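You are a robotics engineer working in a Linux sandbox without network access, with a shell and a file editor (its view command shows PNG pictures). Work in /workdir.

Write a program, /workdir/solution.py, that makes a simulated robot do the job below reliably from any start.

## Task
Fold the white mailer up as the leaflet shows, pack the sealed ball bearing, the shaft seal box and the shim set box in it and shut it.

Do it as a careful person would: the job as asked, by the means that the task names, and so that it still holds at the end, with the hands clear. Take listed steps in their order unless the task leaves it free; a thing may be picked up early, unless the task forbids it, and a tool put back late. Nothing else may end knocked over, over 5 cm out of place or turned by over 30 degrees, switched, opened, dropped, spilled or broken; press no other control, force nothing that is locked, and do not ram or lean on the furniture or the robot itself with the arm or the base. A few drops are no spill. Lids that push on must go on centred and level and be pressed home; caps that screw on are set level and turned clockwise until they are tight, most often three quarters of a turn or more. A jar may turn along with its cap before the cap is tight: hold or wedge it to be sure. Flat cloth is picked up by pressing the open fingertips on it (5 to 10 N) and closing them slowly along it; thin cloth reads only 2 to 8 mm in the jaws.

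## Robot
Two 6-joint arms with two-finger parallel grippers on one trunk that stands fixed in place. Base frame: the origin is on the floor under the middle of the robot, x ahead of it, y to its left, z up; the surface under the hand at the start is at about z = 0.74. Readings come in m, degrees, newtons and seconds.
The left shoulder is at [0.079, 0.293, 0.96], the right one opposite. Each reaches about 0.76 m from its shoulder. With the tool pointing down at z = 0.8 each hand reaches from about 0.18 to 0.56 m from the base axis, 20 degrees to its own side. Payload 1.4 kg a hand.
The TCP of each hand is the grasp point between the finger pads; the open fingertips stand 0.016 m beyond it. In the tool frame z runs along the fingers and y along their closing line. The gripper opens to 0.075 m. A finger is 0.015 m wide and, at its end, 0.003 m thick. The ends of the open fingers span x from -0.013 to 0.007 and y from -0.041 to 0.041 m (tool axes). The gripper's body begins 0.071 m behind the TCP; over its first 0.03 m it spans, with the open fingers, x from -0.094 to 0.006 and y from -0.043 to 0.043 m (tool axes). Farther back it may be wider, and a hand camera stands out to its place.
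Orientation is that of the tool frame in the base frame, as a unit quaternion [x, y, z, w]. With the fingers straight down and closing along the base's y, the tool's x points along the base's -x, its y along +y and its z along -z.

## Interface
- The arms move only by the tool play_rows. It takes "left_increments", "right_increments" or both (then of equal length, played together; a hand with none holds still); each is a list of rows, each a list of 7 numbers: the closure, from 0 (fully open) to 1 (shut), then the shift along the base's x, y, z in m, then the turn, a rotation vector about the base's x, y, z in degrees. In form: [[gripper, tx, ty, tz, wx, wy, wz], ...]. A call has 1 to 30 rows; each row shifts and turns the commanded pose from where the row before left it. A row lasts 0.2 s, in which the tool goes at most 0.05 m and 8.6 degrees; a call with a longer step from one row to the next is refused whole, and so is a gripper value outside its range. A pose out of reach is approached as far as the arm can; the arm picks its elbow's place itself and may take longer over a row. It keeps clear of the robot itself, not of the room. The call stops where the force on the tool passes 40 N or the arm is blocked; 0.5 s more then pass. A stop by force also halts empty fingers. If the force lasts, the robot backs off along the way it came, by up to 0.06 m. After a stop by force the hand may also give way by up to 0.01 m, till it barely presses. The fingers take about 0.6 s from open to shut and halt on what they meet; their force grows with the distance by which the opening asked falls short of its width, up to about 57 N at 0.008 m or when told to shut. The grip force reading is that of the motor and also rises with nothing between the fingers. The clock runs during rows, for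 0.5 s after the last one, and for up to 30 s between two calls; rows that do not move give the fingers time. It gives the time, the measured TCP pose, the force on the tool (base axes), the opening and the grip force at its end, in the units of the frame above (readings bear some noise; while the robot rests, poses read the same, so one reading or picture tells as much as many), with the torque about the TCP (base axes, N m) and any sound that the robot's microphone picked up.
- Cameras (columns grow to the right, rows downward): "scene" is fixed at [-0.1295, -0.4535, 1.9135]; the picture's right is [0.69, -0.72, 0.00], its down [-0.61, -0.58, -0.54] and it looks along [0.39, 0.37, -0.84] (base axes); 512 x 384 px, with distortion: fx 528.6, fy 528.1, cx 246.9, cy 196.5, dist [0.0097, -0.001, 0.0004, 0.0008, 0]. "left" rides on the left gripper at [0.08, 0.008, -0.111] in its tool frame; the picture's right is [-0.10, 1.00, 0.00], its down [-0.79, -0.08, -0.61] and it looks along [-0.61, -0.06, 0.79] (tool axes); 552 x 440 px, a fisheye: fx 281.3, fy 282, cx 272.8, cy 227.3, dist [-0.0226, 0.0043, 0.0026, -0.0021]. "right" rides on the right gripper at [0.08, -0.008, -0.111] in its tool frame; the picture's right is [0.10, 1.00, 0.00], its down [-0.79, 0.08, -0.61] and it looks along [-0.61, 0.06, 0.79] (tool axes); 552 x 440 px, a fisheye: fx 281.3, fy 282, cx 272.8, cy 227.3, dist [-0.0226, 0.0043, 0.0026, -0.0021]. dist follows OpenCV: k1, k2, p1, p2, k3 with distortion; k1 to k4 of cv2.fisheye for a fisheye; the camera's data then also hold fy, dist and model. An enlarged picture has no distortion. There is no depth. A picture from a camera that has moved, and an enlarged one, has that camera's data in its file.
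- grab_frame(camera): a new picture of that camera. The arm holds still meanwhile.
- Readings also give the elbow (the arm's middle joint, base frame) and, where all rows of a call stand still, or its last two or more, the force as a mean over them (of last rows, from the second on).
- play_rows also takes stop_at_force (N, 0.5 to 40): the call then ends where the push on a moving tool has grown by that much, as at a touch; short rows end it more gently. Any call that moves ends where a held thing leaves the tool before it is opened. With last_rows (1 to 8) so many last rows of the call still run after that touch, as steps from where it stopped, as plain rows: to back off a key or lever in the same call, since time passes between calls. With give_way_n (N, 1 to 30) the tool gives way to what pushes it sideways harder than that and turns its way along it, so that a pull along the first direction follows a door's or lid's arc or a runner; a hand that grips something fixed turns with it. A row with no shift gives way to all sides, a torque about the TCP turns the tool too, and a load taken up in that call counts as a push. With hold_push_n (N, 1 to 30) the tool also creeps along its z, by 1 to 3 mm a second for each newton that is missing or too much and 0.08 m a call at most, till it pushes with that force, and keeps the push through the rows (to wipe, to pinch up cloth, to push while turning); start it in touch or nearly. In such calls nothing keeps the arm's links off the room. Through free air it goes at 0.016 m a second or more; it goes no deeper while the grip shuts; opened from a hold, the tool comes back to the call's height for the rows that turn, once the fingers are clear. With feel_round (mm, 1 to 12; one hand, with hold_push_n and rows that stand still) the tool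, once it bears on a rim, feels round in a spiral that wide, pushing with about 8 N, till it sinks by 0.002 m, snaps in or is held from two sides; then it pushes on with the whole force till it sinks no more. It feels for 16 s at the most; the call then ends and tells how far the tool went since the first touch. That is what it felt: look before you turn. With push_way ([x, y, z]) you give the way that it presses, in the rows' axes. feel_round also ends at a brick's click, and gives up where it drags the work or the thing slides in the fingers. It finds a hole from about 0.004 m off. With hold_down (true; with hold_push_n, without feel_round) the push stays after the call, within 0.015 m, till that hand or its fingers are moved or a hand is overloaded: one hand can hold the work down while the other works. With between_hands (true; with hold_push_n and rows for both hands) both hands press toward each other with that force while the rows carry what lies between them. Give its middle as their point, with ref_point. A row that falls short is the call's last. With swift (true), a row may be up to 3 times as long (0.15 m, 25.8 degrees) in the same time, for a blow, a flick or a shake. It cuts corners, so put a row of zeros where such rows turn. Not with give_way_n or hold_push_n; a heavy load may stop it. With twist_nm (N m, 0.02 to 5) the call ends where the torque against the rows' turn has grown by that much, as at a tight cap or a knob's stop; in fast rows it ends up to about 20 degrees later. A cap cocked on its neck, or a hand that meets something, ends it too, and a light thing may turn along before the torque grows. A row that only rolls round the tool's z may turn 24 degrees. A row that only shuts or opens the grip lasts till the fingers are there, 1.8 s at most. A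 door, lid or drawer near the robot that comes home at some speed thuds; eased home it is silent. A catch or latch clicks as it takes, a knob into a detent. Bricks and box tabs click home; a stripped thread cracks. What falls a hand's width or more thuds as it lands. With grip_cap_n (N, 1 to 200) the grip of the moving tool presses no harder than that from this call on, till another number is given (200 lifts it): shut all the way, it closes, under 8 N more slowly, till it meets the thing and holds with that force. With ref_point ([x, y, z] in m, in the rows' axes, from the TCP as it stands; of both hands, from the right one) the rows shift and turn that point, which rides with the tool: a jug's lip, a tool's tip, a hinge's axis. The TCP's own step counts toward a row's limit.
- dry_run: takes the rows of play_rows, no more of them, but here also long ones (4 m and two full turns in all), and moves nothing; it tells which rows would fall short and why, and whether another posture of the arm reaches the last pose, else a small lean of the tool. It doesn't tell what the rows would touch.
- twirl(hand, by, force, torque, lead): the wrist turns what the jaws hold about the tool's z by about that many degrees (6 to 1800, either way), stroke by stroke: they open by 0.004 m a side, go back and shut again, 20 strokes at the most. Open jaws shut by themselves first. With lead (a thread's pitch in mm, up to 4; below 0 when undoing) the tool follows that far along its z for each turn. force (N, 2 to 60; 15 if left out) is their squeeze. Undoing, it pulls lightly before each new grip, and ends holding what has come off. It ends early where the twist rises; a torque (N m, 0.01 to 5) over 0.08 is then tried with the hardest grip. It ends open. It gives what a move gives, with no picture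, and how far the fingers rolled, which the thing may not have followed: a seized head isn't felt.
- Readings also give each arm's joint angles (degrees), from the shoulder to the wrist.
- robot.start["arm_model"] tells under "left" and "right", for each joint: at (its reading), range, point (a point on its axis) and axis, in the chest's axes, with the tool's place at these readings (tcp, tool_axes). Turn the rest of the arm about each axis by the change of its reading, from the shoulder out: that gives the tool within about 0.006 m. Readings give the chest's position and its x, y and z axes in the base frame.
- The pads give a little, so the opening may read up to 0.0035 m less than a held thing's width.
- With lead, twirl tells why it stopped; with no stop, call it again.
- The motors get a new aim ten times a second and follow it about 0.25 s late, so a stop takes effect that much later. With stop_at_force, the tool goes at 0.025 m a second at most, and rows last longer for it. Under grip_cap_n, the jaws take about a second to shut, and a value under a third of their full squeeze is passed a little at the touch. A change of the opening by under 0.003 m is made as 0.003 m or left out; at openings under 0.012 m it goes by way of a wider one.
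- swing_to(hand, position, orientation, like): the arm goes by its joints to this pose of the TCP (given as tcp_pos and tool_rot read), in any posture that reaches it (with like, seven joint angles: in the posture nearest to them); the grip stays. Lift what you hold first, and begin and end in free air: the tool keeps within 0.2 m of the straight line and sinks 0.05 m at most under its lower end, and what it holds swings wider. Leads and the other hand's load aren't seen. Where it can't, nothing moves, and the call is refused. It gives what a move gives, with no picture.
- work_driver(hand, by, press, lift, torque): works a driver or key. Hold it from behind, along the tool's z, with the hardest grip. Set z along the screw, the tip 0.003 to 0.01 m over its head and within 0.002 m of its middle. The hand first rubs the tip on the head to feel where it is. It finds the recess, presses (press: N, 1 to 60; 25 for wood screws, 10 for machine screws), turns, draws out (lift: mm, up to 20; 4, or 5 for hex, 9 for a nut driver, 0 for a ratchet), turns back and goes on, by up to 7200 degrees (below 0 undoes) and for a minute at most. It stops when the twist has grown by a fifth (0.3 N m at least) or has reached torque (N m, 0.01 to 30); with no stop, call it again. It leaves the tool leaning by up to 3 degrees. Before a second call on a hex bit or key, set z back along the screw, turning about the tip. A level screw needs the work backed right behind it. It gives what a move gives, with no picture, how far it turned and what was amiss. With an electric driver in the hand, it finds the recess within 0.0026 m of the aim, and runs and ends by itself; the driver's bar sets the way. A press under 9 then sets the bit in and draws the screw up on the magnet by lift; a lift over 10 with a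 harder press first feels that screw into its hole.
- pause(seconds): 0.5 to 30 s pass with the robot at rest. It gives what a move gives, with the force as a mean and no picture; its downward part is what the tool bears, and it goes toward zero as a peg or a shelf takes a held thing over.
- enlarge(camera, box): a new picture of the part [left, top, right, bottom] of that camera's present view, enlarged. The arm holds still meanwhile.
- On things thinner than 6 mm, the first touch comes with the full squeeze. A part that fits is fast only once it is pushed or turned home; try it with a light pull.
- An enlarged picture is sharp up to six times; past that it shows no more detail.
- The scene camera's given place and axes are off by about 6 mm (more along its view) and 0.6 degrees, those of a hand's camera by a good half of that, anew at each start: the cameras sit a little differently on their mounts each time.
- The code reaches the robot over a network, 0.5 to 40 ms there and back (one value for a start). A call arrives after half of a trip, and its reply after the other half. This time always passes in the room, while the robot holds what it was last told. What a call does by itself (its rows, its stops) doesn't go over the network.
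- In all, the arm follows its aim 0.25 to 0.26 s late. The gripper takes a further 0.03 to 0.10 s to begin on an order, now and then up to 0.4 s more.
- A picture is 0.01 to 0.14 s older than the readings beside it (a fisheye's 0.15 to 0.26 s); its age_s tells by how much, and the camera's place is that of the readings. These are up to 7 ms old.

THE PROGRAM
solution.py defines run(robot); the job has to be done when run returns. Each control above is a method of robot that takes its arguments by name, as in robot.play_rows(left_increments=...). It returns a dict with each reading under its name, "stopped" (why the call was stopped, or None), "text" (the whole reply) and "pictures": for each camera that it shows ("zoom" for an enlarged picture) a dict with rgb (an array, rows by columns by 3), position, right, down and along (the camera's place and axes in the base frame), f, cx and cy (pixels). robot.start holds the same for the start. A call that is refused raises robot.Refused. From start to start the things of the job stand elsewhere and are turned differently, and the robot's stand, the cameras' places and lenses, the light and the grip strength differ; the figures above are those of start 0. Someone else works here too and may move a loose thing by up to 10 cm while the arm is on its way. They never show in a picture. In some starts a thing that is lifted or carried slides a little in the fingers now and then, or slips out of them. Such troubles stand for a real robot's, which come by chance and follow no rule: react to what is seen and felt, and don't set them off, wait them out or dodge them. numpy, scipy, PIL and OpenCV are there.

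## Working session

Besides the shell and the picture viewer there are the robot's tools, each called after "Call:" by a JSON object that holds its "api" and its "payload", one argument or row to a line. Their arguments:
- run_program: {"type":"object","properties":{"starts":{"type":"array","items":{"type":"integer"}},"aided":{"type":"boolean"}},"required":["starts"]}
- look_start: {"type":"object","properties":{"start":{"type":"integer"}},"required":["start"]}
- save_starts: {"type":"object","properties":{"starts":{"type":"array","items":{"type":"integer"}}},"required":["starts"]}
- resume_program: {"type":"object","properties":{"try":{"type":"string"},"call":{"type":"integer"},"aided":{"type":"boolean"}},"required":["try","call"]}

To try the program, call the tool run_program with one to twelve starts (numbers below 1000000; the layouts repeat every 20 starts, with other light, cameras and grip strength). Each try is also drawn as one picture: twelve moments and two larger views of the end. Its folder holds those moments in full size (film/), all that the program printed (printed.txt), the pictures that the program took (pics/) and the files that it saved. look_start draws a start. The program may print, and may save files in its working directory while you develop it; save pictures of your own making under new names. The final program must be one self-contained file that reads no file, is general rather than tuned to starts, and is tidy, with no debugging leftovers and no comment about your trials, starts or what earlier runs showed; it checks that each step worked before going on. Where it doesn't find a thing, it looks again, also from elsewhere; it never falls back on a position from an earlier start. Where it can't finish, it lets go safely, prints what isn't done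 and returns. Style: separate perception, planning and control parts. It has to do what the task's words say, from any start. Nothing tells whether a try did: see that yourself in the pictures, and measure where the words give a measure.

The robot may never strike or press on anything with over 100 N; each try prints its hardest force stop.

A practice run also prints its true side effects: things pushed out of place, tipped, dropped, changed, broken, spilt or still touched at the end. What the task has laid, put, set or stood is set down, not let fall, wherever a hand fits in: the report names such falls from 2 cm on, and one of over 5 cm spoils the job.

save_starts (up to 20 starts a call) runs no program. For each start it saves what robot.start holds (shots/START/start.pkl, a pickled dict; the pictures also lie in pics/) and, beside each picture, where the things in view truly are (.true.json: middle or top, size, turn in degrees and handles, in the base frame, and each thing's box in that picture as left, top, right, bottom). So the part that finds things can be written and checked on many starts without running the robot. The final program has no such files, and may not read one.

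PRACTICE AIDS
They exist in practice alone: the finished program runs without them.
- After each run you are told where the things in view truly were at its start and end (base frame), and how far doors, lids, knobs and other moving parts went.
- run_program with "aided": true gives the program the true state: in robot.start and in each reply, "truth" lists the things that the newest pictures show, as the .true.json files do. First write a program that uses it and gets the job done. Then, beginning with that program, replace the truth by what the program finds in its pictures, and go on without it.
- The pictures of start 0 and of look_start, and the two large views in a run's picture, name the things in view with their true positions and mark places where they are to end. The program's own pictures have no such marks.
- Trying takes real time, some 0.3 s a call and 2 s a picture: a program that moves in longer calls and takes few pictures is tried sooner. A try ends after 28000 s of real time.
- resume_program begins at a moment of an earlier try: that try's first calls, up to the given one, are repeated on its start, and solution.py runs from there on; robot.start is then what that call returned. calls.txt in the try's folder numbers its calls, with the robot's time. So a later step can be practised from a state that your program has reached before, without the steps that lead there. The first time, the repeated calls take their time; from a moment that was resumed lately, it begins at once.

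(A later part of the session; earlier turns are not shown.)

```bash
cd /workdir && cat src/a_geometry.py src/c_plan.py
```

```text
"""Folds the white mailer, packs the three parts in it and shuts it.

The file has four parts: geometry, perception, planning and control.
Poses are 4 x 4 matrices in metres. Places on the mailer are in millimetres in its own frame:
the origin is under the middle of its floor, u runs toward the lid, v to the left and z up.
"""
import copy
import re
from collections import namedtuple

import cv2
import numpy as np
from scipy.optimize import least_squares
from scipy.spatial.transform import Rotation

# ======================================================================================
# Geometry
# ======================================================================================

HANDS = ("left", "right")
OTHER = {"left": "right", "right": "left"}
SIGN = {"left": 1, "right": -1}
MM = 1e-3
TABLE = 0.74
TIP = (1, 0, 16)


def unit(v):
    v = np.asarray(v, float)
    return v / np.linalg.norm(v)


def exp_rot(vector):
    return cv2.Rodrigues(np.asarray(vector, float).reshape(3))[0]


def log_rot(rot):
    return Rotation.from_matrix(rot).as_rotvec()


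def rot_x(degrees):
    return exp_rot([np.radians(degrees), 0, 0])


def rot_y(degrees):
    return exp_rot([0, np.radians(degrees), 0])


def rot_z(degrees):
    return exp_rot([0, 0, np.radians(degrees)])


def sind(degrees):
    return np.sin(np.radians(degrees))


def cosd(degrees):
    return np.cos(np.radians(degrees))


def pose(rot=np.eye(3), place=(0, 0, 0)):
    out = np.eye(4)
    out[:3, :3], out[:3, 3] = rot, place
    return out


def inverse(p):
    return pose(p[:3, :3].T, -p[:3, :3].T @ p[:3, 3])


def apply(p, points):
    return np.asarray(points, float) @ p[:3, :3].T + p[:3, 3]


def blend(a, b, t):
    rot = exp_rot(t * log_rot(b[:3, :3] @ a[:3, :3].T)) @ a[:3, :3]
    return pose(rot, a[:3, 3] * (1 - t) + b[:3, 3] * t)


def apart(a, b):
    """The distance (m) and the angle (degrees) between two poses."""
    return np.linalg.norm(b[:3, 3] - a[:3, 3]), np.degrees(np.linalg.norm(log_rot(b[:3, :3] @ a[:3, :3].T)))


def nearest_rotation(matrix):
    u, _, vt = np.linalg.svd(matrix)
    return u @ vt


def heading(p):
    return np.degrees(np.arctan2(p[1, 0], p[0, 0]))


def spaced(start, end, step):
    """Evenly spaced values after start, up to and with end."""
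    return np.linspace(start, end, max(1, int(np.ceil(abs(end - start) / step))) + 1)[1:]


# ---- The arms

JOINTS = [0, 1, 3, 4, 5, 6]
STIFFNESS = np.array([75, 75, 75, 10, 10, 10.0])
FRICTION = np.radians([0.42, 0.6, 0.75, 0.95, 1.05, 0.75])
GEAR_FRICTION = np.radians([0.06, 0.1, 0.06, 0.2, 0.2, 0.2])
DROOP = np.radians([0, 0.026, 0.025, 0, 0, 0])
FLEX = np.radians([0.03, 0.03, 0.08, 1.0, 1.0, 0.8])
STRAIGHT_ELBOW = np.radians(25)


class Chain:
    """The kinematics of one arm."""

    def __init__(self, model, chest):
        self.home = np.radians(np.array(model["at"])[JOINTS])
        self.limits = np.radians(np.array(model["range"])[JOINTS])
        self.limits[2, 0] = max(self.limits[2, 0], STRAIGHT_ELBOW)
        self.points = np.array(model["point"])[JOINTS] + chest
        self.axes = np.array([unit(model["axis"][j]) for j in JOINTS])
        self.tool = pose(nearest_rotation(np.array(model["tool_axes"]).T), np.array(model["tcp"]) + chest)

    def links(self, q):
        """The tool's pose, and a point on each joint's axis with that axis."""
        rot, shift = np.eye(3), np.zeros(3)
        points, axes = np.empty((6, 3)), np.empty((6, 3))
        for j in range(6):
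            points[j], axes[j] = rot @ self.points[j] + shift, rot @ self.axes[j]
            rot = rot @ exp_rot(self.axes[j] * (q[j] - self.home[j]))
            shift = points[j] - rot @ self.points[j]
        return pose(rot, shift) @ self.tool, points, axes

    def forward(self, q):
        return self.links(q)[0]

    def jacobian(self, q):
        tool, points, axes = self.links(q)
        return tool, np.vstack([np.cross(axes, tool[:3, 3] - points).T, axes.T])

    def solve(self, goal, q):
        """The joint angles near q that come closest to the goal, and how far they miss it."""
        weight = np.array([1, 1, 1, 0.2, 0.2, 0.2])
        low, high = self.limits[:, 0] + 0.04, self.limits[:, 1] - 0.04
        for _ in range(40):
            tool, jac = self.jacobian(q)
            miss = np.r_[goal[:3, 3] - tool[:3, 3], log_rot(goal[:3, :3] @ tool[:3, :3].T)] * weight
            if np.linalg.norm(miss) < 3e-5:
                break
            jac = jac * weight[:, None]
            step = np.linalg.solve(jac.T @ jac + 1e-5 * np.eye(6), jac.T @ miss)
            held = ((q <= low) & (step < 0)) | ((q >= high) & (step > 0))
            if held.any():
                jac = jac * ~held
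                step = np.linalg.solve(jac.T @ jac + 1e-5 * np.eye(6), jac.T @ miss)
            q = np.clip(q + step * min(1, 0.4 / max(1e-9, abs(step).max())), low, high)
        return q, np.linalg.norm(miss)

    def torques(self, q, load):
        """The torques on the joints from the arm's weight, and those with which the tool exerts a load."""
        tool, points, axes = self.links(q)
        centres = np.array([points[0], (points[1] + points[2]) / 2, (points[2] + points[3]) / 2,
                            points[3], points[4], apply(tool, [-0.04, 0, -0.1])])
        masses = np.array([0, 1.5, 1.0, 0.45, 0.4, 0.7])
        outer = np.cumsum(masses[::-1])[::-1]
        lever = np.cumsum((centres * masses[:, None])[::-1], 0)[::-1] - outer[:, None] * points
        weight = 9.81 * (lever[:, 0] * axes[:, 1] - lever[:, 1] * axes[:, 0])
        return weight, np.cross(axes, tool[:3, 3] - points) @ load[:3] + axes @ load[3:]

    def sag(self, q, load=np.zeros(6)):
        """How far each joint bends beyond its reading."""
        weight, work = self.torques(q, load)
        return FLEX * (weight - work)


class Errors:
    """How an arm truly differs from its readings: at its joints, its foot, its tool and its camera (degrees, mm)."""

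    DOUBT = np.array([0.7, 0.7, 0.7, 2.5, 2.5, 2.5] + [10, 10, 5, 0.3, 1] + [1, 1, 2] + [2.5] * 3 + [0.35] * 3)

    def __init__(self, chain, x=0 * DOUBT):
        self.chain = chain
        self.joints = np.radians(x[:6])
        self.foot = pose(exp_rot(np.radians([*x[9:11], 0])), chain.points[0] + x[6:9] * MM) @ pose(place=-chain.points[0])
        self.tool = pose(place=x[11:14] * MM)
        self.camera = pose(exp_rot(np.radians(x[17:])), x[14:17] * MM)

    def true_pose(self, q, sag):
        return self.foot @ self.chain.forward(q + self.joints + sag) @ self.tool

    def joints_for(self, goal, near, sag):
        q, miss = self.chain.solve(inverse(self.foot) @ goal @ inverse(self.tool), near + self.joints + sag)
        return q - self.joints - sag, miss


def read_pose(reply, hand):
    return pose(Rotation.from_quat(reply[hand + "_tool_rot"]).as_matrix(), reply[hand + "_tcp_pos"])


def read_joints(reply, hand):
    return np.radians(np.array(reply[hand + "_joint angles"])[JOINTS])


# ---- The mailer: its panels as they lie in the flat blank (mm)

CARD = 2.6
Panel = namedtuple("Panel", "parent hinge axis outline")


def mirrored(outline):
    return [(u, -v) for u, v in outline][::-1]


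def make_panels():
    ear = [(64.6, 94.8), (122, 94.8), (120.1, 127.5), (106, 152.3), (69, 152.3), (64.6, 148.2)]
    wing = [(127.2, 86.8), (237.4, 86.8), (218.3, 140.7), (176.6, 140.7), (161.8, 132), (150.8, 124.2),
            (139.6, 114.2), (132.6, 105.2), (128.4, 96.2)]
    front = [(-61.5, 95), (-124.2, 95), (-124.2, 11.5), (-119, 10.2), (-115, 6.4), (-113.3, 0.5)]
    tuck = [(300.6, 60.6), (298.8, 69.2), (293.8, 76.6), (286.6, 81.2), (278.4, 82.7), (244, 82.7)]
    panels = {
        "floor": Panel(None, None, None, [(-61.5, -98.3), (61.5, -98.3), (61.5, 98.3), (-61.5, 98.3)]),
        "front wall": Panel("floor", (-61.5, 0), (0, 1), front + mirrored(front)),
        "back wall": Panel("floor", (61.5, 0), (0, -1), [(61.5, -95), (124.8, -95), (124.8, 95), (61.5, 95)]),
        "lid": Panel("back wall", (124.8, 0), (0, -1), [(124.8, -87.3), (244, -87.3), (244, 87.3), (124.8, 87.3)]),
        "tuck": Panel("lid", (244, 0), (0, -1), tuck + mirrored(tuck)),
    }
    for side, sign in SIGN.items():
        for name, parent, hinge, outline in (
                ("front ear", "front wall", 94.8, [(-u, v) for u, v in ear][::-1]),
                ("back ear", "back wall", 94.8, ear),
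                ("outer wall", "floor", 98.3,
                 [(-61.5, 98.3), (61.5, 98.3), (62.8, 104.5), (62.8, 161.4), (-62.8, 161.4), (-62.8, 104.5)]),
                ("wall top", side + " outer wall", 161.4, [(-58.6, 161.4), (58.6, 161.4), (58.5, 168), (-58.5, 168)]),
                ("inner wall", side + " wall top", 168, [(-58.5, 168), (58.5, 168), (55.8, 228.9), (-55.8, 228.9)]),
                ("lid wing", "lid", 86.8, wing)):
            panels[side + " " + name] = Panel(parent, (0, sign * hinge), (sign, 0),
                                              outline if sign > 0 else mirrored(outline))
    return panels


PANELS = make_panels()


def hinge_pose(name, angle):
    panel = PANELS[name]
    if panel.parent is None:
        return np.eye(4)
    rot = exp_rot(np.radians(angle) * np.array([*panel.axis, 0.0]))
    hinge = np.array([*panel.hinge, CARD / 2]) * MM
    return pose(rot, hinge - rot @ hinge)


def panel_pose(name, angles):
    """Takes points of the flat blank to where a panel carries them at these fold angles."""
    if name is None:
        return np.eye(4)
    return panel_pose(PANELS[name].parent, angles) @ hinge_pose(name, angles.get(name, 0))
# ======================================================================================
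# Planning
# ======================================================================================

OPEN = 75.0
DOWN = np.diag([-1.0, 1.0, -1.0])
MIRROR = np.diag([1.0, -1.0, 1.0, 1.0])
RIM = 65.7
U, V, Z = np.eye(3)

# One leg of a path: the pose, jaw opening (mm) and load (N, N m) to end with (None: as they are),
# the longest step (mm), the least number of rows, and whether to go by the joints.
Way = namedtuple("Way", "pose gap load step rows free", defaults=(None, None, None, 25, 1, False))
NO_LOAD = np.zeros(6)


def tool(yaw=0, out=0, lean=0):
    """The right hand pointing down, turned by yaw, with its wrist out to its side and leaning toward the robot."""
    return rot_y(-lean) @ rot_x(out) @ rot_z(yaw) @ DOWN


def spot(panel, angles, u, v, z=CARD / 2):
    """Where a point of the flat blank is at these fold angles (mm)."""
    return apply(panel_pose(panel, angles), np.array([u, v, z]) * MM) / MM


def crease_moment(length, angle):
    """What it takes to bend a crease of that length (mm) by an angle from its rest, in N m."""
    return 1.2 * length * MM * np.clip(angle / 7, -1, 1)


def ramp(x, *pairs):
    return np.interp(x, *zip(*pairs))


def behind(rot, gap, inward):
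    """The lower corner of the face of the open finger that pushes along inward."""
    return 7, -np.sign(rot[:, 1] @ inward) * gap / 2, 16


def foremost(rot, way):
    """The part of the shut fingertips that leads along a way."""
    x, y, _ = np.clip(12 * (way @ rot), -1, 1)
    return 1 + 6 * x, CARD * y, 16


class Station:
    """Paths on the mailer. They are written for the right hand and mirrored for the left."""

    def __init__(self, frame, hand):
        self.frame = frame
        self.flip = MIRROR if hand == "left" else np.eye(4)

    def pose(self, rot, place, point=TIP, carrier=np.eye(4)):
        """The pose that has a point of the tool at a place, perhaps on a panel that carries it."""
        local = pose(rot, (np.array(place, float) - rot @ np.array(point, float)) * MM)
        return self.frame @ self.flip @ carrier @ local @ self.flip

    def way(self, rot, place, point=TIP, carrier=np.eye(4), push=None, at=None, twist=(0, 0, 0), **options):
        """A leg to that pose. The tool pushes (N) at its point, or at another place, and twists (N m)."""
        goal = self.pose(rot, place, point, carrier)
        if push is not None:
            frame = self.frame @ self.flip
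            force = frame[:3, :3] @ np.array(push, float)
            where = apply(carrier, np.array(place) * MM) if at is None else np.array(at) * MM
            torque = frame[:3, :3] @ np.array(twist, float) * np.linalg.det(self.flip)
            options["load"] = np.r_[force, np.cross(apply(frame, where) - goal[:3, 3], force) + torque]
        return Way(goal, **options)

    # ---- Holding the card down

    def hold(self, u, v, rot, force, brace=0 * Z, z=CARD):
        """The way above a place, and the ways to press on it, braced against what the other hand will do."""
        place, point = np.array([u, v, z]), foremost(rot, -Z)
        return (self.way(rot, place + 12 * Z, point, gap=0),
                [self.way(rot, place, point, step=5), self.way(rot, place, point, push=-force * Z, rows=3),
                 self.way(rot, place, point, push=brace - force * Z, rows=2)])

    # ---- Prying a flat panel up by the friction of a fingertip on its edge, then swinging it from behind

    def pry(self, rot, gap, edge, inward, crease, top, squeeze):
        """The way beside the edge, the ways to bear on it, the ways up along edge(angle), and the ways off."""
        point, flat = behind(rot, gap, inward), edge(0) * [1, 1, 0]
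        bear = [self.way(rot, flat - 5 * inward - 5 * Z, point, step=4),
                self.way(rot, flat + 12 * inward - 4 * Z, point, rows=4),
                self.way(rot, flat + 14 * inward - Z, point, rows=4),
                self.way(rot, flat - 3 * Z, point, rows=4, push=squeeze * inward),
                self.way(rot, flat + Z, point, rows=4, push=squeeze * inward)]
        rise = []
        for angle in spaced(0, top, top / 10):
            across = unit(edge(angle + 1) - edge(angle))
            lift = crease_moment(crease, angle) * np.radians(1) / (np.linalg.norm(edge(angle + 1) - edge(angle)) * MM)
            rise.append(self.way(rot, edge(angle), point, push=lift * across + squeeze * (across[2] * inward - across @ inward * Z)))
        off = [self.way(rot, edge(0.55 * top), point, push=2 * inward, rows=3),
               self.way(rot, edge(0.55 * top) - 14 * inward, point, load=NO_LOAD, rows=2)]
        return self.way(rot, flat - 5 * inward + 8 * Z, point, gap=gap), bear, rise, off

    def swing(self, rot, gap, hinge, inward, width, angle, effort=0, **options):
        """A finger behind a panel: the edge lies on the finger's face, from upright on its tip lies on the panel."""
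        along, across = sind(angle) * Z - cosd(angle) * inward, cosd(angle) * Z + sind(angle) * inward
        place = np.array([*hinge, CARD / 2]) + width * along - CARD / 2 * across
        place += ramp(angle, (75, 10), (95, 0)) * unit(0.17 * inward - Z) - ramp(angle, (75, 0), (95, 13)) * along
        push = effort / (width * MM) * across + ramp(angle, (40, 2), (75, 0)) * inward
        return self.way(rot, place, behind(rot, gap, inward), gap=gap, **({"push": push} if effort else {}), **options)

    def wing_lift(self):
        rot, hinge, width = tool(0, 10, 20), (190, -86.8), 53.9

        def edge(angle):
            return spot("right lid wing", {"right lid wing": angle}, 190, -86.8 - width, 0)

        def way(angle, effort=0, more=0, **options):
            return self.swing(rot, 56, hinge, V, width + more, angle, effort * crease_moment(110, angle), **options)

        under = [way(13, more=9, step=6), way(17, step=6)]
        away = [way(75, load=NO_LOAD, rows=2), way(45, step=15), way(35, more=25)]
        return self.pry(rot, 56, edge, V, 110, 42, 6), under, [way(a, 1) for a in spaced(17, 105, 7.5)], away

    def front_start(self, v=-60, press=24):
        """One fingertip stands on the floor behind the crease, the other nips the edge, and the hand rolls over the first."""
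        def way(lean, span, z, press=0, effort=0, **options):
            rot, turn = tool(90, 8, lean), effort * crease_moment(190, 3 - lean)
            return self.way(rot, [-54, v, z], behind(rot, span, -U), twist=turn * V,
                            push=turn / 0.063 * (cosd(lean) * Z - sind(lean) * U) - press * Z, **options)

        stand = [way(4, OPEN, CARD, step=4), way(3, OPEN, CARD, press, rows=6)]
        nip = [way(3, 70, CARD, press, gap=0, rows=5), Way(rows=3)]
        roll = [way(lean, 69, CARD, press, 1) for lean in spaced(3, -43, 3.5)]
        off = [way(-22, 69, CARD, 15, rows=6), way(-22, OPEN, CARD, 6, gap=OPEN, rows=3), way(-22, OPEN, 20, load=NO_LOAD)]
        return way(4, OPEN, 12, gap=OPEN), stand, nip, roll, off

    def front_lift(self):
        hinge, width = (-61.5, -70), 62.7

        def way(angle, effort=0, more=0, **options):
            rot, gap = tool(90, ramp(angle, (15, 8), (100, 35)), 10), ramp(angle, (50, 56), (110, 36))
            return self.swing(rot, gap, hinge, U, width + more, angle, effort * crease_moment(190, angle), **options)

        under = [way(12, more=9, step=6), way(15, step=6)]
        away = [way(a, (a - 75) / 80) for a in spaced(152, 80, 9)] + [way(70, load=NO_LOAD, rows=2), way(70, more=30)]
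        return under, [way(a, 1) for a in spaced(15, 152, 6.6)], away

    # ---- The back wall, carried by the lid's wing with the lid folding back

    def on_wing(self, back, lid, wing, depth=17, effort=0, **options):
        wall, top = effort * crease_moment(190, back), effort * crease_moment(175, lid)
        carrier = panel_pose("right lid wing", {"back wall": back, "lid": lid, "right lid wing": wing})
        return self.way(rot_z(4) @ tool(0, 90), [170, -86.8 - depth, CARD / 2], carrier=carrier,
                        push=(cosd(back) * Z - sind(back) * U) * (wall - top) / 0.063, twist=-top * V,
                        at=[61.5 + 63 * cosd(back), -60, 63 * sind(back)], **options)

    def back_fold(self, wing):
        def lid(back):
            return ramp(back, (40, 0), (75, -32), (152, -108))

        reach = [self.on_wing(0, 0, wing + 8, 85, gap=24), self.on_wing(0, 0, wing + 3, 58), self.on_wing(0, 0, wing, step=8)]
        over = [self.on_wing(b, lid(b), ramp(b, (0, wing), (45, 35)), effort=1, step=15) for b in spaced(0, 152, 5)]
        back = [self.on_wing(152 - 66 * t, -108 + 52 * t, 35, effort=1 - t, step=15) for t in spaced(0, 1, 0.1)]
        away = [Way(load=NO_LOAD, rows=2), Way(gap=34, rows=3), self.on_wing(86, -56, 35, 85, step=15)]
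        return reach, over, back, away

    # ---- An ear pinched and twisted, far enough to spring back to a right angle

    def on_ear(self, wall, wall_angle, angle, back=0, turn=0, tilt=0, effort=0, **options):
        sign, ear = -1 if wall == "front" else 1, f"right {wall} ear"
        rot = np.array([[0, 0, -sign], [-sign, 0, 0], [0, 1, 0]]) @ rot_y(0 if wall == "front" else -35)
        return self.way(rot_x(turn) @ rot_y(-tilt) @ rot, [sign * (61.5 + 42), -94.8 - 34, CARD / 2 - tilt / 8],
                        (1, 0, 16 + back), panel_pose(ear, {wall + " wall": wall_angle, ear: angle}),
                        push=0 * Z, twist=-sign * effort * crease_moment(57, angle) * Z, **options)

    def ear_twist(self, wall, wall_angle, start):
        """A front ear is met turned, to spare the wrist's range; a back ear tilted, to pass the lid's wing."""
        first, tilt = (max(start, 18), 0) if wall == "front" else (start, 20)

        def way(angle, back=0, **options):
            return self.on_ear(wall, wall_angle + tilt * ramp(angle, (start, 0.4), (50, 0)), angle, back, **options)

        reach = [self.on_ear(wall, wall_angle, start, back, start - first, tilt, gap=26, step=10) for back in (38, 0)]
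        return (reach, way(first, gap=0, rows=4), [way(a, effort=1) for a in spaced(first, 152, 6.4)],
                [way(a, effort=(a - 86) / 66) for a in spaced(152, 86, 6.4)] + [Way(gap=24, rows=2), way(86, 45, step=15)])

    def steady(self, wall_angle, ear_angle):
        """A back ear pinched and drawn down: it stands the back wall upright against the weight of the lid."""
        reach = [self.on_ear("back", wall_angle, ear_angle, back, gap=26, step=10) for back in (38, 0)]
        draw = [self.on_ear("back", angle, ear_angle) for angle in spaced(wall_angle, 89, 3)]
        return reach, [Way(gap=0, rows=4), *draw, Way(rows=2)], [Way(gap=24, rows=3), self.on_ear("back", 87, ear_angle, 45, step=15)]

    # ---- A side wall rolled in: one finger turns the inner wall over, the other comes to back the outer wall

    def side_roll(self):
        def bent(outer, turn):
            top = ramp(turn - outer, (0, 0), (100, 80), (160, 90))
            return {"right outer wall": outer, "right wall top": top, "right inner wall": turn - outer - top}

        def edge(turn):
            return spot("right inner wall", bent(0.35 * turn, turn), 0, -228.9, 0)

        def way(turn, **options):
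            angles = bent(ramp(turn, (25, 8), (115, 88), (150, 90)), turn)
            depth = ramp(turn, (65, 40), (110, 49), (135, 49), (180, 44), (245, 55), (270, 52))
            tip = spot("right inner wall", angles, -8, -168 - depth, 0)
            if turn < 65:
                tip = spot("right inner wall", angles, -8, -228.9, 0) + 21 * (cosd(65) * V - sind(65) * Z)
            out = ramp(turn, (150, 45), (180, 40), (215, 15), (248, -5), (270, 0))
            span = (tip[1] + 99.6) / cosd(out) + 55 * sind(max(0, -out))
            gap = ramp(turn, (70, 0), (135, 74), (168, 74), (180, min(74, span)))
            across = np.array([0, sind(turn), cosd(turn)])
            push = ramp(turn, (25, 1), (115, 1.3), (135, 3)) * across if turn < 180 else -3 * Z
            return self.way(tool(0, out, 8), tip, (1, gap / 2, 16), gap=gap, push=push, **options)

        low = tool(0, 45, 8)
        under = [self.way(low, [-8, -250, 24], gap=0), self.way(low, [-8, -236, 9], step=8), self.way(low, [-8, -219, 9], step=8)]
        return (self.pry(tool(0, 10, 8), 56, edge, V, 180, 75, 5), under, [way(t) for t in spaced(20, 167, 7)],
                [way(t) for t in spaced(167, 240, 7)], [way(t) for t in spaced(240, 270, 4)])

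    def side_lock(self, squeeze):
        """The jaws hold the double wall shut and stroke it downward, so that its tabs drop into their slots."""
        def way(z, **options):
            return self.way(tool(0, 0, 8), [-8, -95, z], **options)

        return ([Way(load=NO_LOAD, gap=22, rows=2), way(24, step=6), Way(rows=2)], [Way(gap=0), Way(rows=7)],
                [way(21, push=-1.4 * squeeze * Z, rows=4), way(11, push=-1.4 * squeeze * Z, rows=5)])

    def side_press(self):
        """The way out of the box, the way above the double wall, and the ways to press its top home."""
        def way(z, **options):
            return self.way(tool(90), [0, -93, z], **options)

        return ([Way(load=NO_LOAD, rows=2), Way(gap=28, rows=2), self.way(tool(0, 0, 8), [-8, -95, 85])], way(78, gap=0),
                [way(67, step=4), way(66, push=-21 * Z, rows=5), Way(rows=2)])

    # ---- The lid's wings and its tuck, each pinched and twisted

    def wing_twist(self, angles, start):
        """A flat wing is met at an angle, since the wrist cannot point the tool straight across."""
        first = max(start, 20)

        def way(angle, depth=20, turn=0, effort=0, **options):
            carrier = panel_pose("right lid wing", {**angles, "right lid wing": angle})
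            return self.way(rot_x(-turn) @ rot_z(-20) @ tool(0, 90), [192 - depth / 3, -86.8 - depth, CARD / 2 - turn / 5],
                            carrier=carrier, push=0 * Z, twist=-effort * crease_moment(110, 90) * carrier[:3, 0], **options)

        return ([way(start, depth, first - start, gap=36, step=12) for depth in (70, 20)], way(first, gap=0, rows=5),
                [way(a, effort=1) for a in spaced(first, 132, 6.4)],
                [way(a, effort=(a - 74) / 58) for a in spaced(132, 74, 6.4)] + [Way(gap=26, rows=2), way(74, 70, step=15)])

    def tuck_twist(self, angles):
        """An open finger draws the lid up by the tuck's edge, till the tuck stands between the jaws."""
        wall, start = angles["back wall"], angles["back wall"] + angles["lid"]

        def at(slope, angle, reach):
            return spot("tuck", {"back wall": wall, "lid": slope - wall, "tuck": angle}, 244 + reach, -20)

        def draw(slope, beyond=-3, **options):
            rot, down = tool(90, 35, 12), sind(12) * U - cosd(12) * Z
            place = at(slope, angles["tuck"], 56.6) + beyond * U + ramp(slope, (27, 15), (42, 24), (75, 40)) * down
            return self.way(rot, place, behind(rot, OPEN, -U), gap=OPEN, **options)

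        def twist(slope, angle, bend=0, lift=0, **options):
            across, turn = cosd(slope) * Z - sind(slope) * U, bend * crease_moment(165, 90)
            return self.way(tool(90, 35, slope + angle - 90), at(slope, angle, 16), at=at(slope, angle, 0), twist=-turn * V,
                            push=(lift * crease_moment(175, 90) - turn) / 0.119 * across, **options)

        slopes = spaced(start, max(78, start + 5), 4)
        return (draw(start, 12), [draw(a, push=1.3 * (cosd(a) * Z - sind(a) * U) - 1.5 * U) for a in slopes],
                twist(74, 28, gap=0, rows=8),
                [twist(ramp(a, (28, 74), (116, 54)), a, 1) for a in spaced(28, 116, 7)],
                [twist(54 + 48 * t, 116 - 54 * t, 1 - t, t) for t in spaced(0, 1, 0.1)],
                [twist(a, 62) for a in spaced(102, 84, 6)] + [Way(gap=50, rows=3), twist(84, 62)._replace(
                    pose=self.pose(tool(90, 35, 56), at(84, 62, 80)))])

    # ---- The lid brought over by a fingertip on the tuck and one on its back

    def on_tuck(self, slope, angle, off=0, effort=0, **options):
        carrier = panel_pose("tuck", {"back wall": 90, "lid": slope - 90, "tuck": angle})
        rot, inward = tool(90, 42, ramp(slope, (90, 12), (145, 36))), carrier[:3, 2]
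        return self.way(rot, apply(carrier, np.array([244 + 34, -12, -off]) * MM) / MM, foremost(rot, inward), gap=0,
                        push=effort * crease_moment(165, 90) / 0.034 * inward, **options)

    def on_lid(self, slope, off=0, force=0, **options):
        carrier = panel_pose("lid", {"back wall": 90, "lid": slope - 90})
        rot, inward = tool(0, 42, 5), carrier[:3, 2]
        return self.way(rot, apply(carrier, np.array([124.8 + 88, -18, -off]) * MM) / MM, foremost(rot, inward), gap=0,
                        push=force * inward, **options)

    # ---- The parts

    def set_down(self, part, lean):
        """The way above a part's place in the box, and the ways down to it and along the floor."""
        rot = tool(0, 0, lean) if part.across else tool(90, lean)
        lowered, slid = part.places
        return (self.way(rot, [2, lowered, 92]),
                [self.way(rot, [2, lowered, 16], step=14), self.way(rot, [2, lowered, CARD + GRIP_HEIGHT + 1], step=3), Way(rows=2)],
                [self.way(rot, [2, slid, CARD + GRIP_HEIGHT + 1], step=3), Way(rows=2)],
                self.way(rot, [2, slid, 88], step=14))


GRIP_HEIGHT = 6

# A part: its hand, size (mm), the angle after which it looks the same, the squeeze (N) that it takes,
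# whether the jaws stand across the box to pack it, and the v at which it is lowered and let go.
Part = namedtuple("Part", "name hand size symmetry squeeze across places")
PARTS = [Part("shim set box", "right", (70, 40, 17), 180, 10, True, (-40, -40)),
         Part("shaft seal box", "right", (50, 50, 18), 90, 10, False, (14, -9)),
         Part("sealed ball bearing", "left", (55, 55, 20), 15, 25, False, (-50, -47))]


def grasps(part, place):
    """The poses in which the jaws can take a part, each with its lean."""
    for turn in np.arange(0, 360, part.symmetry):
        for lean in (10, 18, 26):
            rot = rot_z(heading(place) + turn) @ tool(0, 0, lean)
            yield pose(rot, [*place[:2, 3], TABLE + GRIP_HEIGHT * MM] - rot @ np.array(TIP) * MM), lean


def slide(hand, frames, u, v, rot, force):
    """The ways of a fingertip that presses on the blank and takes it through these frames."""
    ways = [Station(frame, hand).hold(u, v, rot, force)[1][1]._replace(rows=1) for frame in frames]
    for before, way in zip(ways, ways[1:]):
        way.load[:3] += 0.55 * force * unit(way.pose[:3, 3] - before.pose[:3, 3] + 1e-6 * Z)
    return ways[1:] + [ways[-1]._replace(rows=3)]


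# Where the right hand stands over the mailer to look at it.
VANTAGE = tool(20, 0, 0), (-25, -135, 170)
LID_VANTAGE = tool(75, 15, 15), (70, -170, 200)

# Where the right hand stands (turn, place in mm) to see the blank and learn its arm's errors.
SURVEY = [(tool(0, 0, 6), (310, -125, 980)), (tool(10, 10, 25), (480, -130, 880)), (tool(0, 50, 0), (420, -150, 860)),
          (tool(-45, 5, 0), (370, -130, 850)), (tool(25, 10, 8), (370, -220, 830)), (tool(90, 35, 10), (370, -110, 850)),
          (tool(90, 5, -5), (290, -160, 830)), (tool(30, 0, -10), (340, -130, 880))]
```

```bash
cd /workdir && cat src/d_arms.py src/e_eyes.py
```

```text
# ======================================================================================
# Control
# ======================================================================================


class Trouble(Exception):
    """A step that did not work and cannot be mended."""


class Arm:
    """What one arm is asked to do, and the corrections that make it do so."""

    def __init__(self, hand, start):
        self.hand = hand
        self.chain = Chain(start["arm_model"][hand], np.array(start["chest position"]))
        self.errors = Errors(self.chain)
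        self.gap = OPEN
        self.lost = False
        self.restart(start)

    def restart(self, reply):
        """Takes up the arm where it stands."""
        self.q = read_joints(reply, self.hand)
        self.command = read_pose(reply, self.hand)
        self.side = np.zeros(6)
        self.trim = np.zeros(6)
        self.load = NO_LOAD
        self.trail = []

    def true_pose(self, q):
        return self.errors.true_pose(q, self.chain.sag(q, self.load))

    def joints_for(self, goal, near, load=NO_LOAD):
        return self.errors.joints_for(goal, near, self.chain.sag(near, load))

    def give(self, load):
        """How far a load would move the free hand."""
        jac = self.chain.jacobian(self.q)[1]
        return jac[:3] @ (jac.T @ load * (1 / STIFFNESS + FLEX))

    def step_to(self, q, load):
        """The commands that bring the joints to q against their friction, with a load on the tool."""
        side = np.clip(self.side + (q - self.q) / np.radians(0.15), -1, 1)
        self.trim = self.trim * (1 - abs(side - self.side) / 3)
        self.q, self.load, self.side = q, load, side
        weight, work = self.chain.torques(q, load)
        aim = q + (FRICTION + GEAR_FRICTION * abs(weight - work)) * side - DROOP * weight + self.trim + work / STIFFNESS
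        goal = self.chain.forward(np.clip(aim, self.chain.limits[:, 0] + 0.01, self.chain.limits[:, 1] - 0.01))
        distance, angle = apart(self.command, goal)
        count = int(max(distance / 0.048, angle / 8.4)) + 1
        start, rows = self.command, []
        for i in range(count):
            aim = blend(start, goal, (i + 1) / count)
            turn = np.degrees(log_rot(aim[:3, :3] @ self.command[:3, :3].T))
            rows.append([np.clip(1 - self.gap / OPEN, 0, 1), *(aim[:3, 3] - self.command[:3, 3]), *turn])
            self.command = aim
            self.trail.append((aim, q, load, self.gap))
        return rows

    def rows_for(self, ways):
        rows = []
        for way in ways:
            start, q, gap, load = self.true_pose(self.q), self.q, self.gap, self.load
            goal = start if way.pose is None else way.pose
            new_gap = gap if way.gap is None else way.gap
            new_load = load if way.load is None else way.load
            distance, angle = apart(start, goal)
            count = int(np.ceil(max(distance / (way.step * MM), angle / 6.5, way.rows, 1) - 0.05))
            if way.free:
                end = self.joints_for(goal, self.seed_for(goal))[0]
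                count = max(count, int(np.ceil(abs(end - q).max() / np.radians(6.5))))
            for i in range(1, count + 1):
                t = i / count
                self.gap = gap + (new_gap - gap) * t
                share = load + (new_load - load) * t
                if way.free:
                    self.trim = self.trim * (1 - t)
                    joints = q + (end - q) * t
                else:
                    joints = self.joints_for(blend(start, goal, t), self.q, share)[0]
                rows += self.step_to(joints, share)
        return rows

    def retrace(self, trail):
        """The rows that take up the rest of a path that was cut short."""
        rows = []
        for _, q, load, self.gap in trail:
            rows += self.step_to(q, load)
        return rows

    def strain(self, goal):
        """How ill a pose suits the arm: out of reach, near a joint's end, or with the camera at the robot's plank."""
        q, miss = self.joints_for(goal, self.seed_for(goal))
        room = np.degrees(np.minimum(q - self.chain.limits[:, 0], self.chain.limits[:, 1] - q))
        plank = apply(goal, [[0.096, 0, -0.124], [-0.094, 0, -0.088]])[:, 0].min() < 0.18
        return miss / MM + np.maximum(0, 1 - room / 15).sum() + abs(q[5]) / 10 + 10 * plank

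    def seed_for(self, goal):
        """The posture from which the goal is reached best."""
        seeds = [np.r_[self.chain.home[:5], roll] for roll in np.radians([-80, 0, 80])]
        return min((self.chain.solve(goal, seed) for seed in seeds), key=lambda found: round(found[1], 4))[0]


class Arms:
    """Moves both arms along paths of true poses."""

    def __init__(self, robot):
        self.robot = robot
        self.reply = robot.start
        self.clicks = 0
        self.arm = {hand: Arm(hand, robot.start) for hand in HANDS}

    def where(self, hand):
        return self.arm[hand].true_pose(read_joints(self.reply, hand))

    def aim(self, hand):
        return self.arm[hand].true_pose(self.arm[hand].q)

    def opening(self, hand):
        return self.reply[hand + "_gripper_width"] / MM

    def move(self, paths, **options):
        """Plays a list of ways for each hand, both at once."""
        return self.play({hand: self.arm[hand].rows_for(ways) for hand, ways in paths.items()}, **options)

    def play(self, rows, carrying=False, **options):
        """Plays rows, and tells whether all of them ran. Unless a part is carried, card may leave the jaws on the way."""
        count = max(len(part) for part in rows.values())
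        trails = {hand: self.arm[hand].trail[-len(part):] for hand, part in rows.items()}
        for hand, part in rows.items():
            self.arm[hand].trail = []
            part += [[part[-1][0], 0, 0, 0, 0, 0, 0]] * (count - len(part))
        for first in range(0, count, 30):
            chunk = {hand + "_increments": [[float(x) for x in row] for row in part[first:first + 30]]
                     for hand, part in rows.items()}
            self.reply = self.robot.play_rows(**chunk, **options)
            self.clicks += str(self.reply.get("heard")).count("click")
            short = re.search(r"out of reach.*?row (\d+)", self.reply["text"])
            if not short and not self.reply["stopped"]:
                continue
            row = short or re.search(r"row (\d+)", self.reply["text"])
            done = first + (int(row[1]) if row else 30)
            for hand, arm in self.arm.items():
                if not short:
                    arm.restart(self.reply)
                elif hand in trails:
                    arm.command, arm.q, arm.load, arm.gap = trails[hand][min(done, len(trails[hand])) - 1]
                arm.lost |= not short or hand in trails
            if carrying or "left the tool" not in (self.reply["stopped"] or ""):
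                return False
            return self.play({hand: self.arm[hand].retrace(trail[min(done, len(trail) - 1):])
                              for hand, trail in trails.items()}, **options)
        return True

    def follow(self, hand, ways, chunk=3, hold=0, stray=np.inf):
        """Plays a path against creases in short calls, and holds its end for some seconds.

        While the hand lags, the planned load is scaled up and the aim runs ahead; far behind, the path waits."""
        effort, lead, ahead = 1.0, 0.0, Z
        places = [apply(p, np.array(TIP) * MM) for p in [self.aim(hand)] + [way.pose for way in ways]]
        legs = []
        for way, step in zip(ways, np.diff(places, axis=0)):
            ahead = unit(step) if np.linalg.norm(step) > 0.5 * MM else ahead
            legs.append((way, ahead))
        parts = [legs[i:i + chunk] for i in range(0, len(legs), chunk)]
        for part in parts + [[(ways[-1]._replace(rows=7), ahead)]] * round(hold / 2):
            for _ in range(4):
                aims = [way._replace(pose=pose(place=lead * MM * ahead) @ way.pose, load=way.load * effort) for way, ahead in part]
                if not self.move({hand: aims}):
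                    return False
                way, ahead = part[-1]
                miss = apply(way.pose - self.where(hand), np.array(TIP) * MM) / MM
                lag = miss @ ahead
                if -miss @ unit(way.load[:3] + 1e-6 * Z) > stray:
                    return False
                swing = 0.3 * self.arm[hand].give(way.load) @ ahead / MM
                gain = 0.6 * lag / (swing ** 2 + 3 ** 2)
                effort = np.clip(effort + gain * 0.3 * swing, 0.5, 2.2)
                lead = np.clip(lead + gain * 3 ** 2, -10, 12)
                part = [(way._replace(rows=2), ahead)]
                if lag < 9:
                    break
            else:
                return False
        return True

    def resume(self, hand):
        """Makes the command of a free hand known again after a call was cut short."""
        arm = self.arm[hand]
        if not arm.lost:
            return
        standing = self.reply
        self.reply = self.robot.swing_to(hand=hand, position=standing[hand + "_tcp_pos"],
                                         orientation=standing[hand + "_tool_rot"], like=standing[hand + "_joint angles"])
        arm.restart(standing)
        arm.lost = False

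    def settle(self, *hands, within=1.5):
        """Trims the joints of free hands till they stand where they are meant to."""
        for _ in range(3):
            rows = {}
            for hand in hands:
                arm = self.arm[hand]
                if np.linalg.norm(apply(self.where(hand) - self.aim(hand), np.array(TIP) * MM)) < within * MM:
                    continue
                miss = arm.q - read_joints(self.reply, hand)
                off = abs(miss) >= np.radians(0.17)
                pulling = np.sign(miss) * arm.side > 0.99
                arm.trim = arm.trim + np.where(off, miss * np.where(pulling, 0.9, 0.3), 0)
                arm.side = np.where(off, np.sign(miss), arm.side)
                rows[hand] = arm.step_to(arm.q, arm.load) + arm.step_to(arm.q, arm.load)
            if not rows:
                return
            self.play(rows)

    def wait(self, seconds):
        self.reply = self.robot.pause(seconds=seconds)




class Eyes:
    """What is known of the mailer, kept up to date with the hand cameras."""

    def __init__(self, arms):
        self.arms = arms
        self.white = {}
        self.frame = None
        self.angles = {name: 0.0 for name in PANELS if name != "floor"}
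        self.sightings = []
        self.tips = {hand: ([], []) for hand in HANDS}
        self.lens = {}

    def view(self, hand):
        """A new picture, placed where the camera truly is."""
        picture = self.arms.robot.grab_frame(camera=hand)["pictures"][hand]
        arm, q = self.arms.arm[hand], read_joints(self.arms.reply, hand)
        self.white.setdefault(hand, white_of(picture))
        mount = inverse(arm.chain.forward(q)) @ camera_pose(picture)
        self.lens[hand] = View(picture, mount, self.white[hand])
        return self.lens[hand].placed(arm.true_pose(q) @ mount @ arm.errors.camera)

    def sight_blank(self, hand):
        """Notes where a camera sees the flat blank and its own fingertips."""
        view, arm, q = self.view(hand), self.arms.arm[hand], read_joints(self.arms.reply, hand)
        for found, near in zip(self.tips[hand], self.lens[hand].project(APEXES)):
            found.append(find_tip(view, near))
        guess, share = find_blank(view, TABLE)
        best = max((fit([view], frame, {}, {}, (0.01, 0.01), (20, 4), (30, 20, 14, 9, 5, 3, 2))
                    for frame in (guess, self.frame) if frame is not None), key=lambda found: found.matched)
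        if best.matched > 90 and best.spread[3:6].max() < 2.5:
            blank = inverse(best.views[0].place) @ best.frame
            self.sightings.append(Sighting(hand, q, arm.chain.sag(q), self.lens[hand].place, blank))
            self.frame = view.place @ blank if self.frame is None else self.frame

    def calibrate(self):
        """Corrects both arms by the sightings so far, and tells whether these agree."""
        tips = {hand: (self.lens[hand], [np.median([p for p in found if p is not None] or [[np.nan] * 2], 0)
                                         for found in self.tips[hand]]) for hand in HANDS}
        chains = {hand: arm.chain for hand, arm in self.arms.arm.items()}
        errors, self.frame, scatter = calibrate(chains, self.sightings, tips, self.frame)
        for hand in HANDS:
            self.arms.arm[hand].errors = errors[hand]
        return scatter < 2 and all(sum(s.hand == hand for s in self.sightings) >= 5 for hand in HANDS)

    def look(self, expect, hands=HANDS):
        """Updates the mailer's pose and angles from new pictures, and tells whether they showed it.

        expect holds the angles that the last step should have left; each is checked against all others."""
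        views = [self.view(hand) for hand in hands]
        angles = {**self.angles, **expect}
        sprung = [name for name, angle in angles.items() if angle not in (0, 90)]
        doubts = {**dict.fromkeys(sprung, 3), **dict.fromkeys(expect, 8)}
        found = fit(views, self.frame, angles, doubts)
        for name in expect:
            choices = [found.angles[name], *range(min(expect[name] - 40, -15), max(expect[name] + 40, 15), 3)]
            scores = [support(found, name, angle) for angle in choices]
            if max(scores) > 1.2 * scores[0] + 5:
                found = fit(views, found.frame, {**found.angles, name: choices[np.argmax(scores)]}, doubts)
        self.last = found
        if found.matched < 150 or found.spread[:2].max() > 2.5:
            return False
        self.frame, self.angles = found.frame, found.angles
        return True
```

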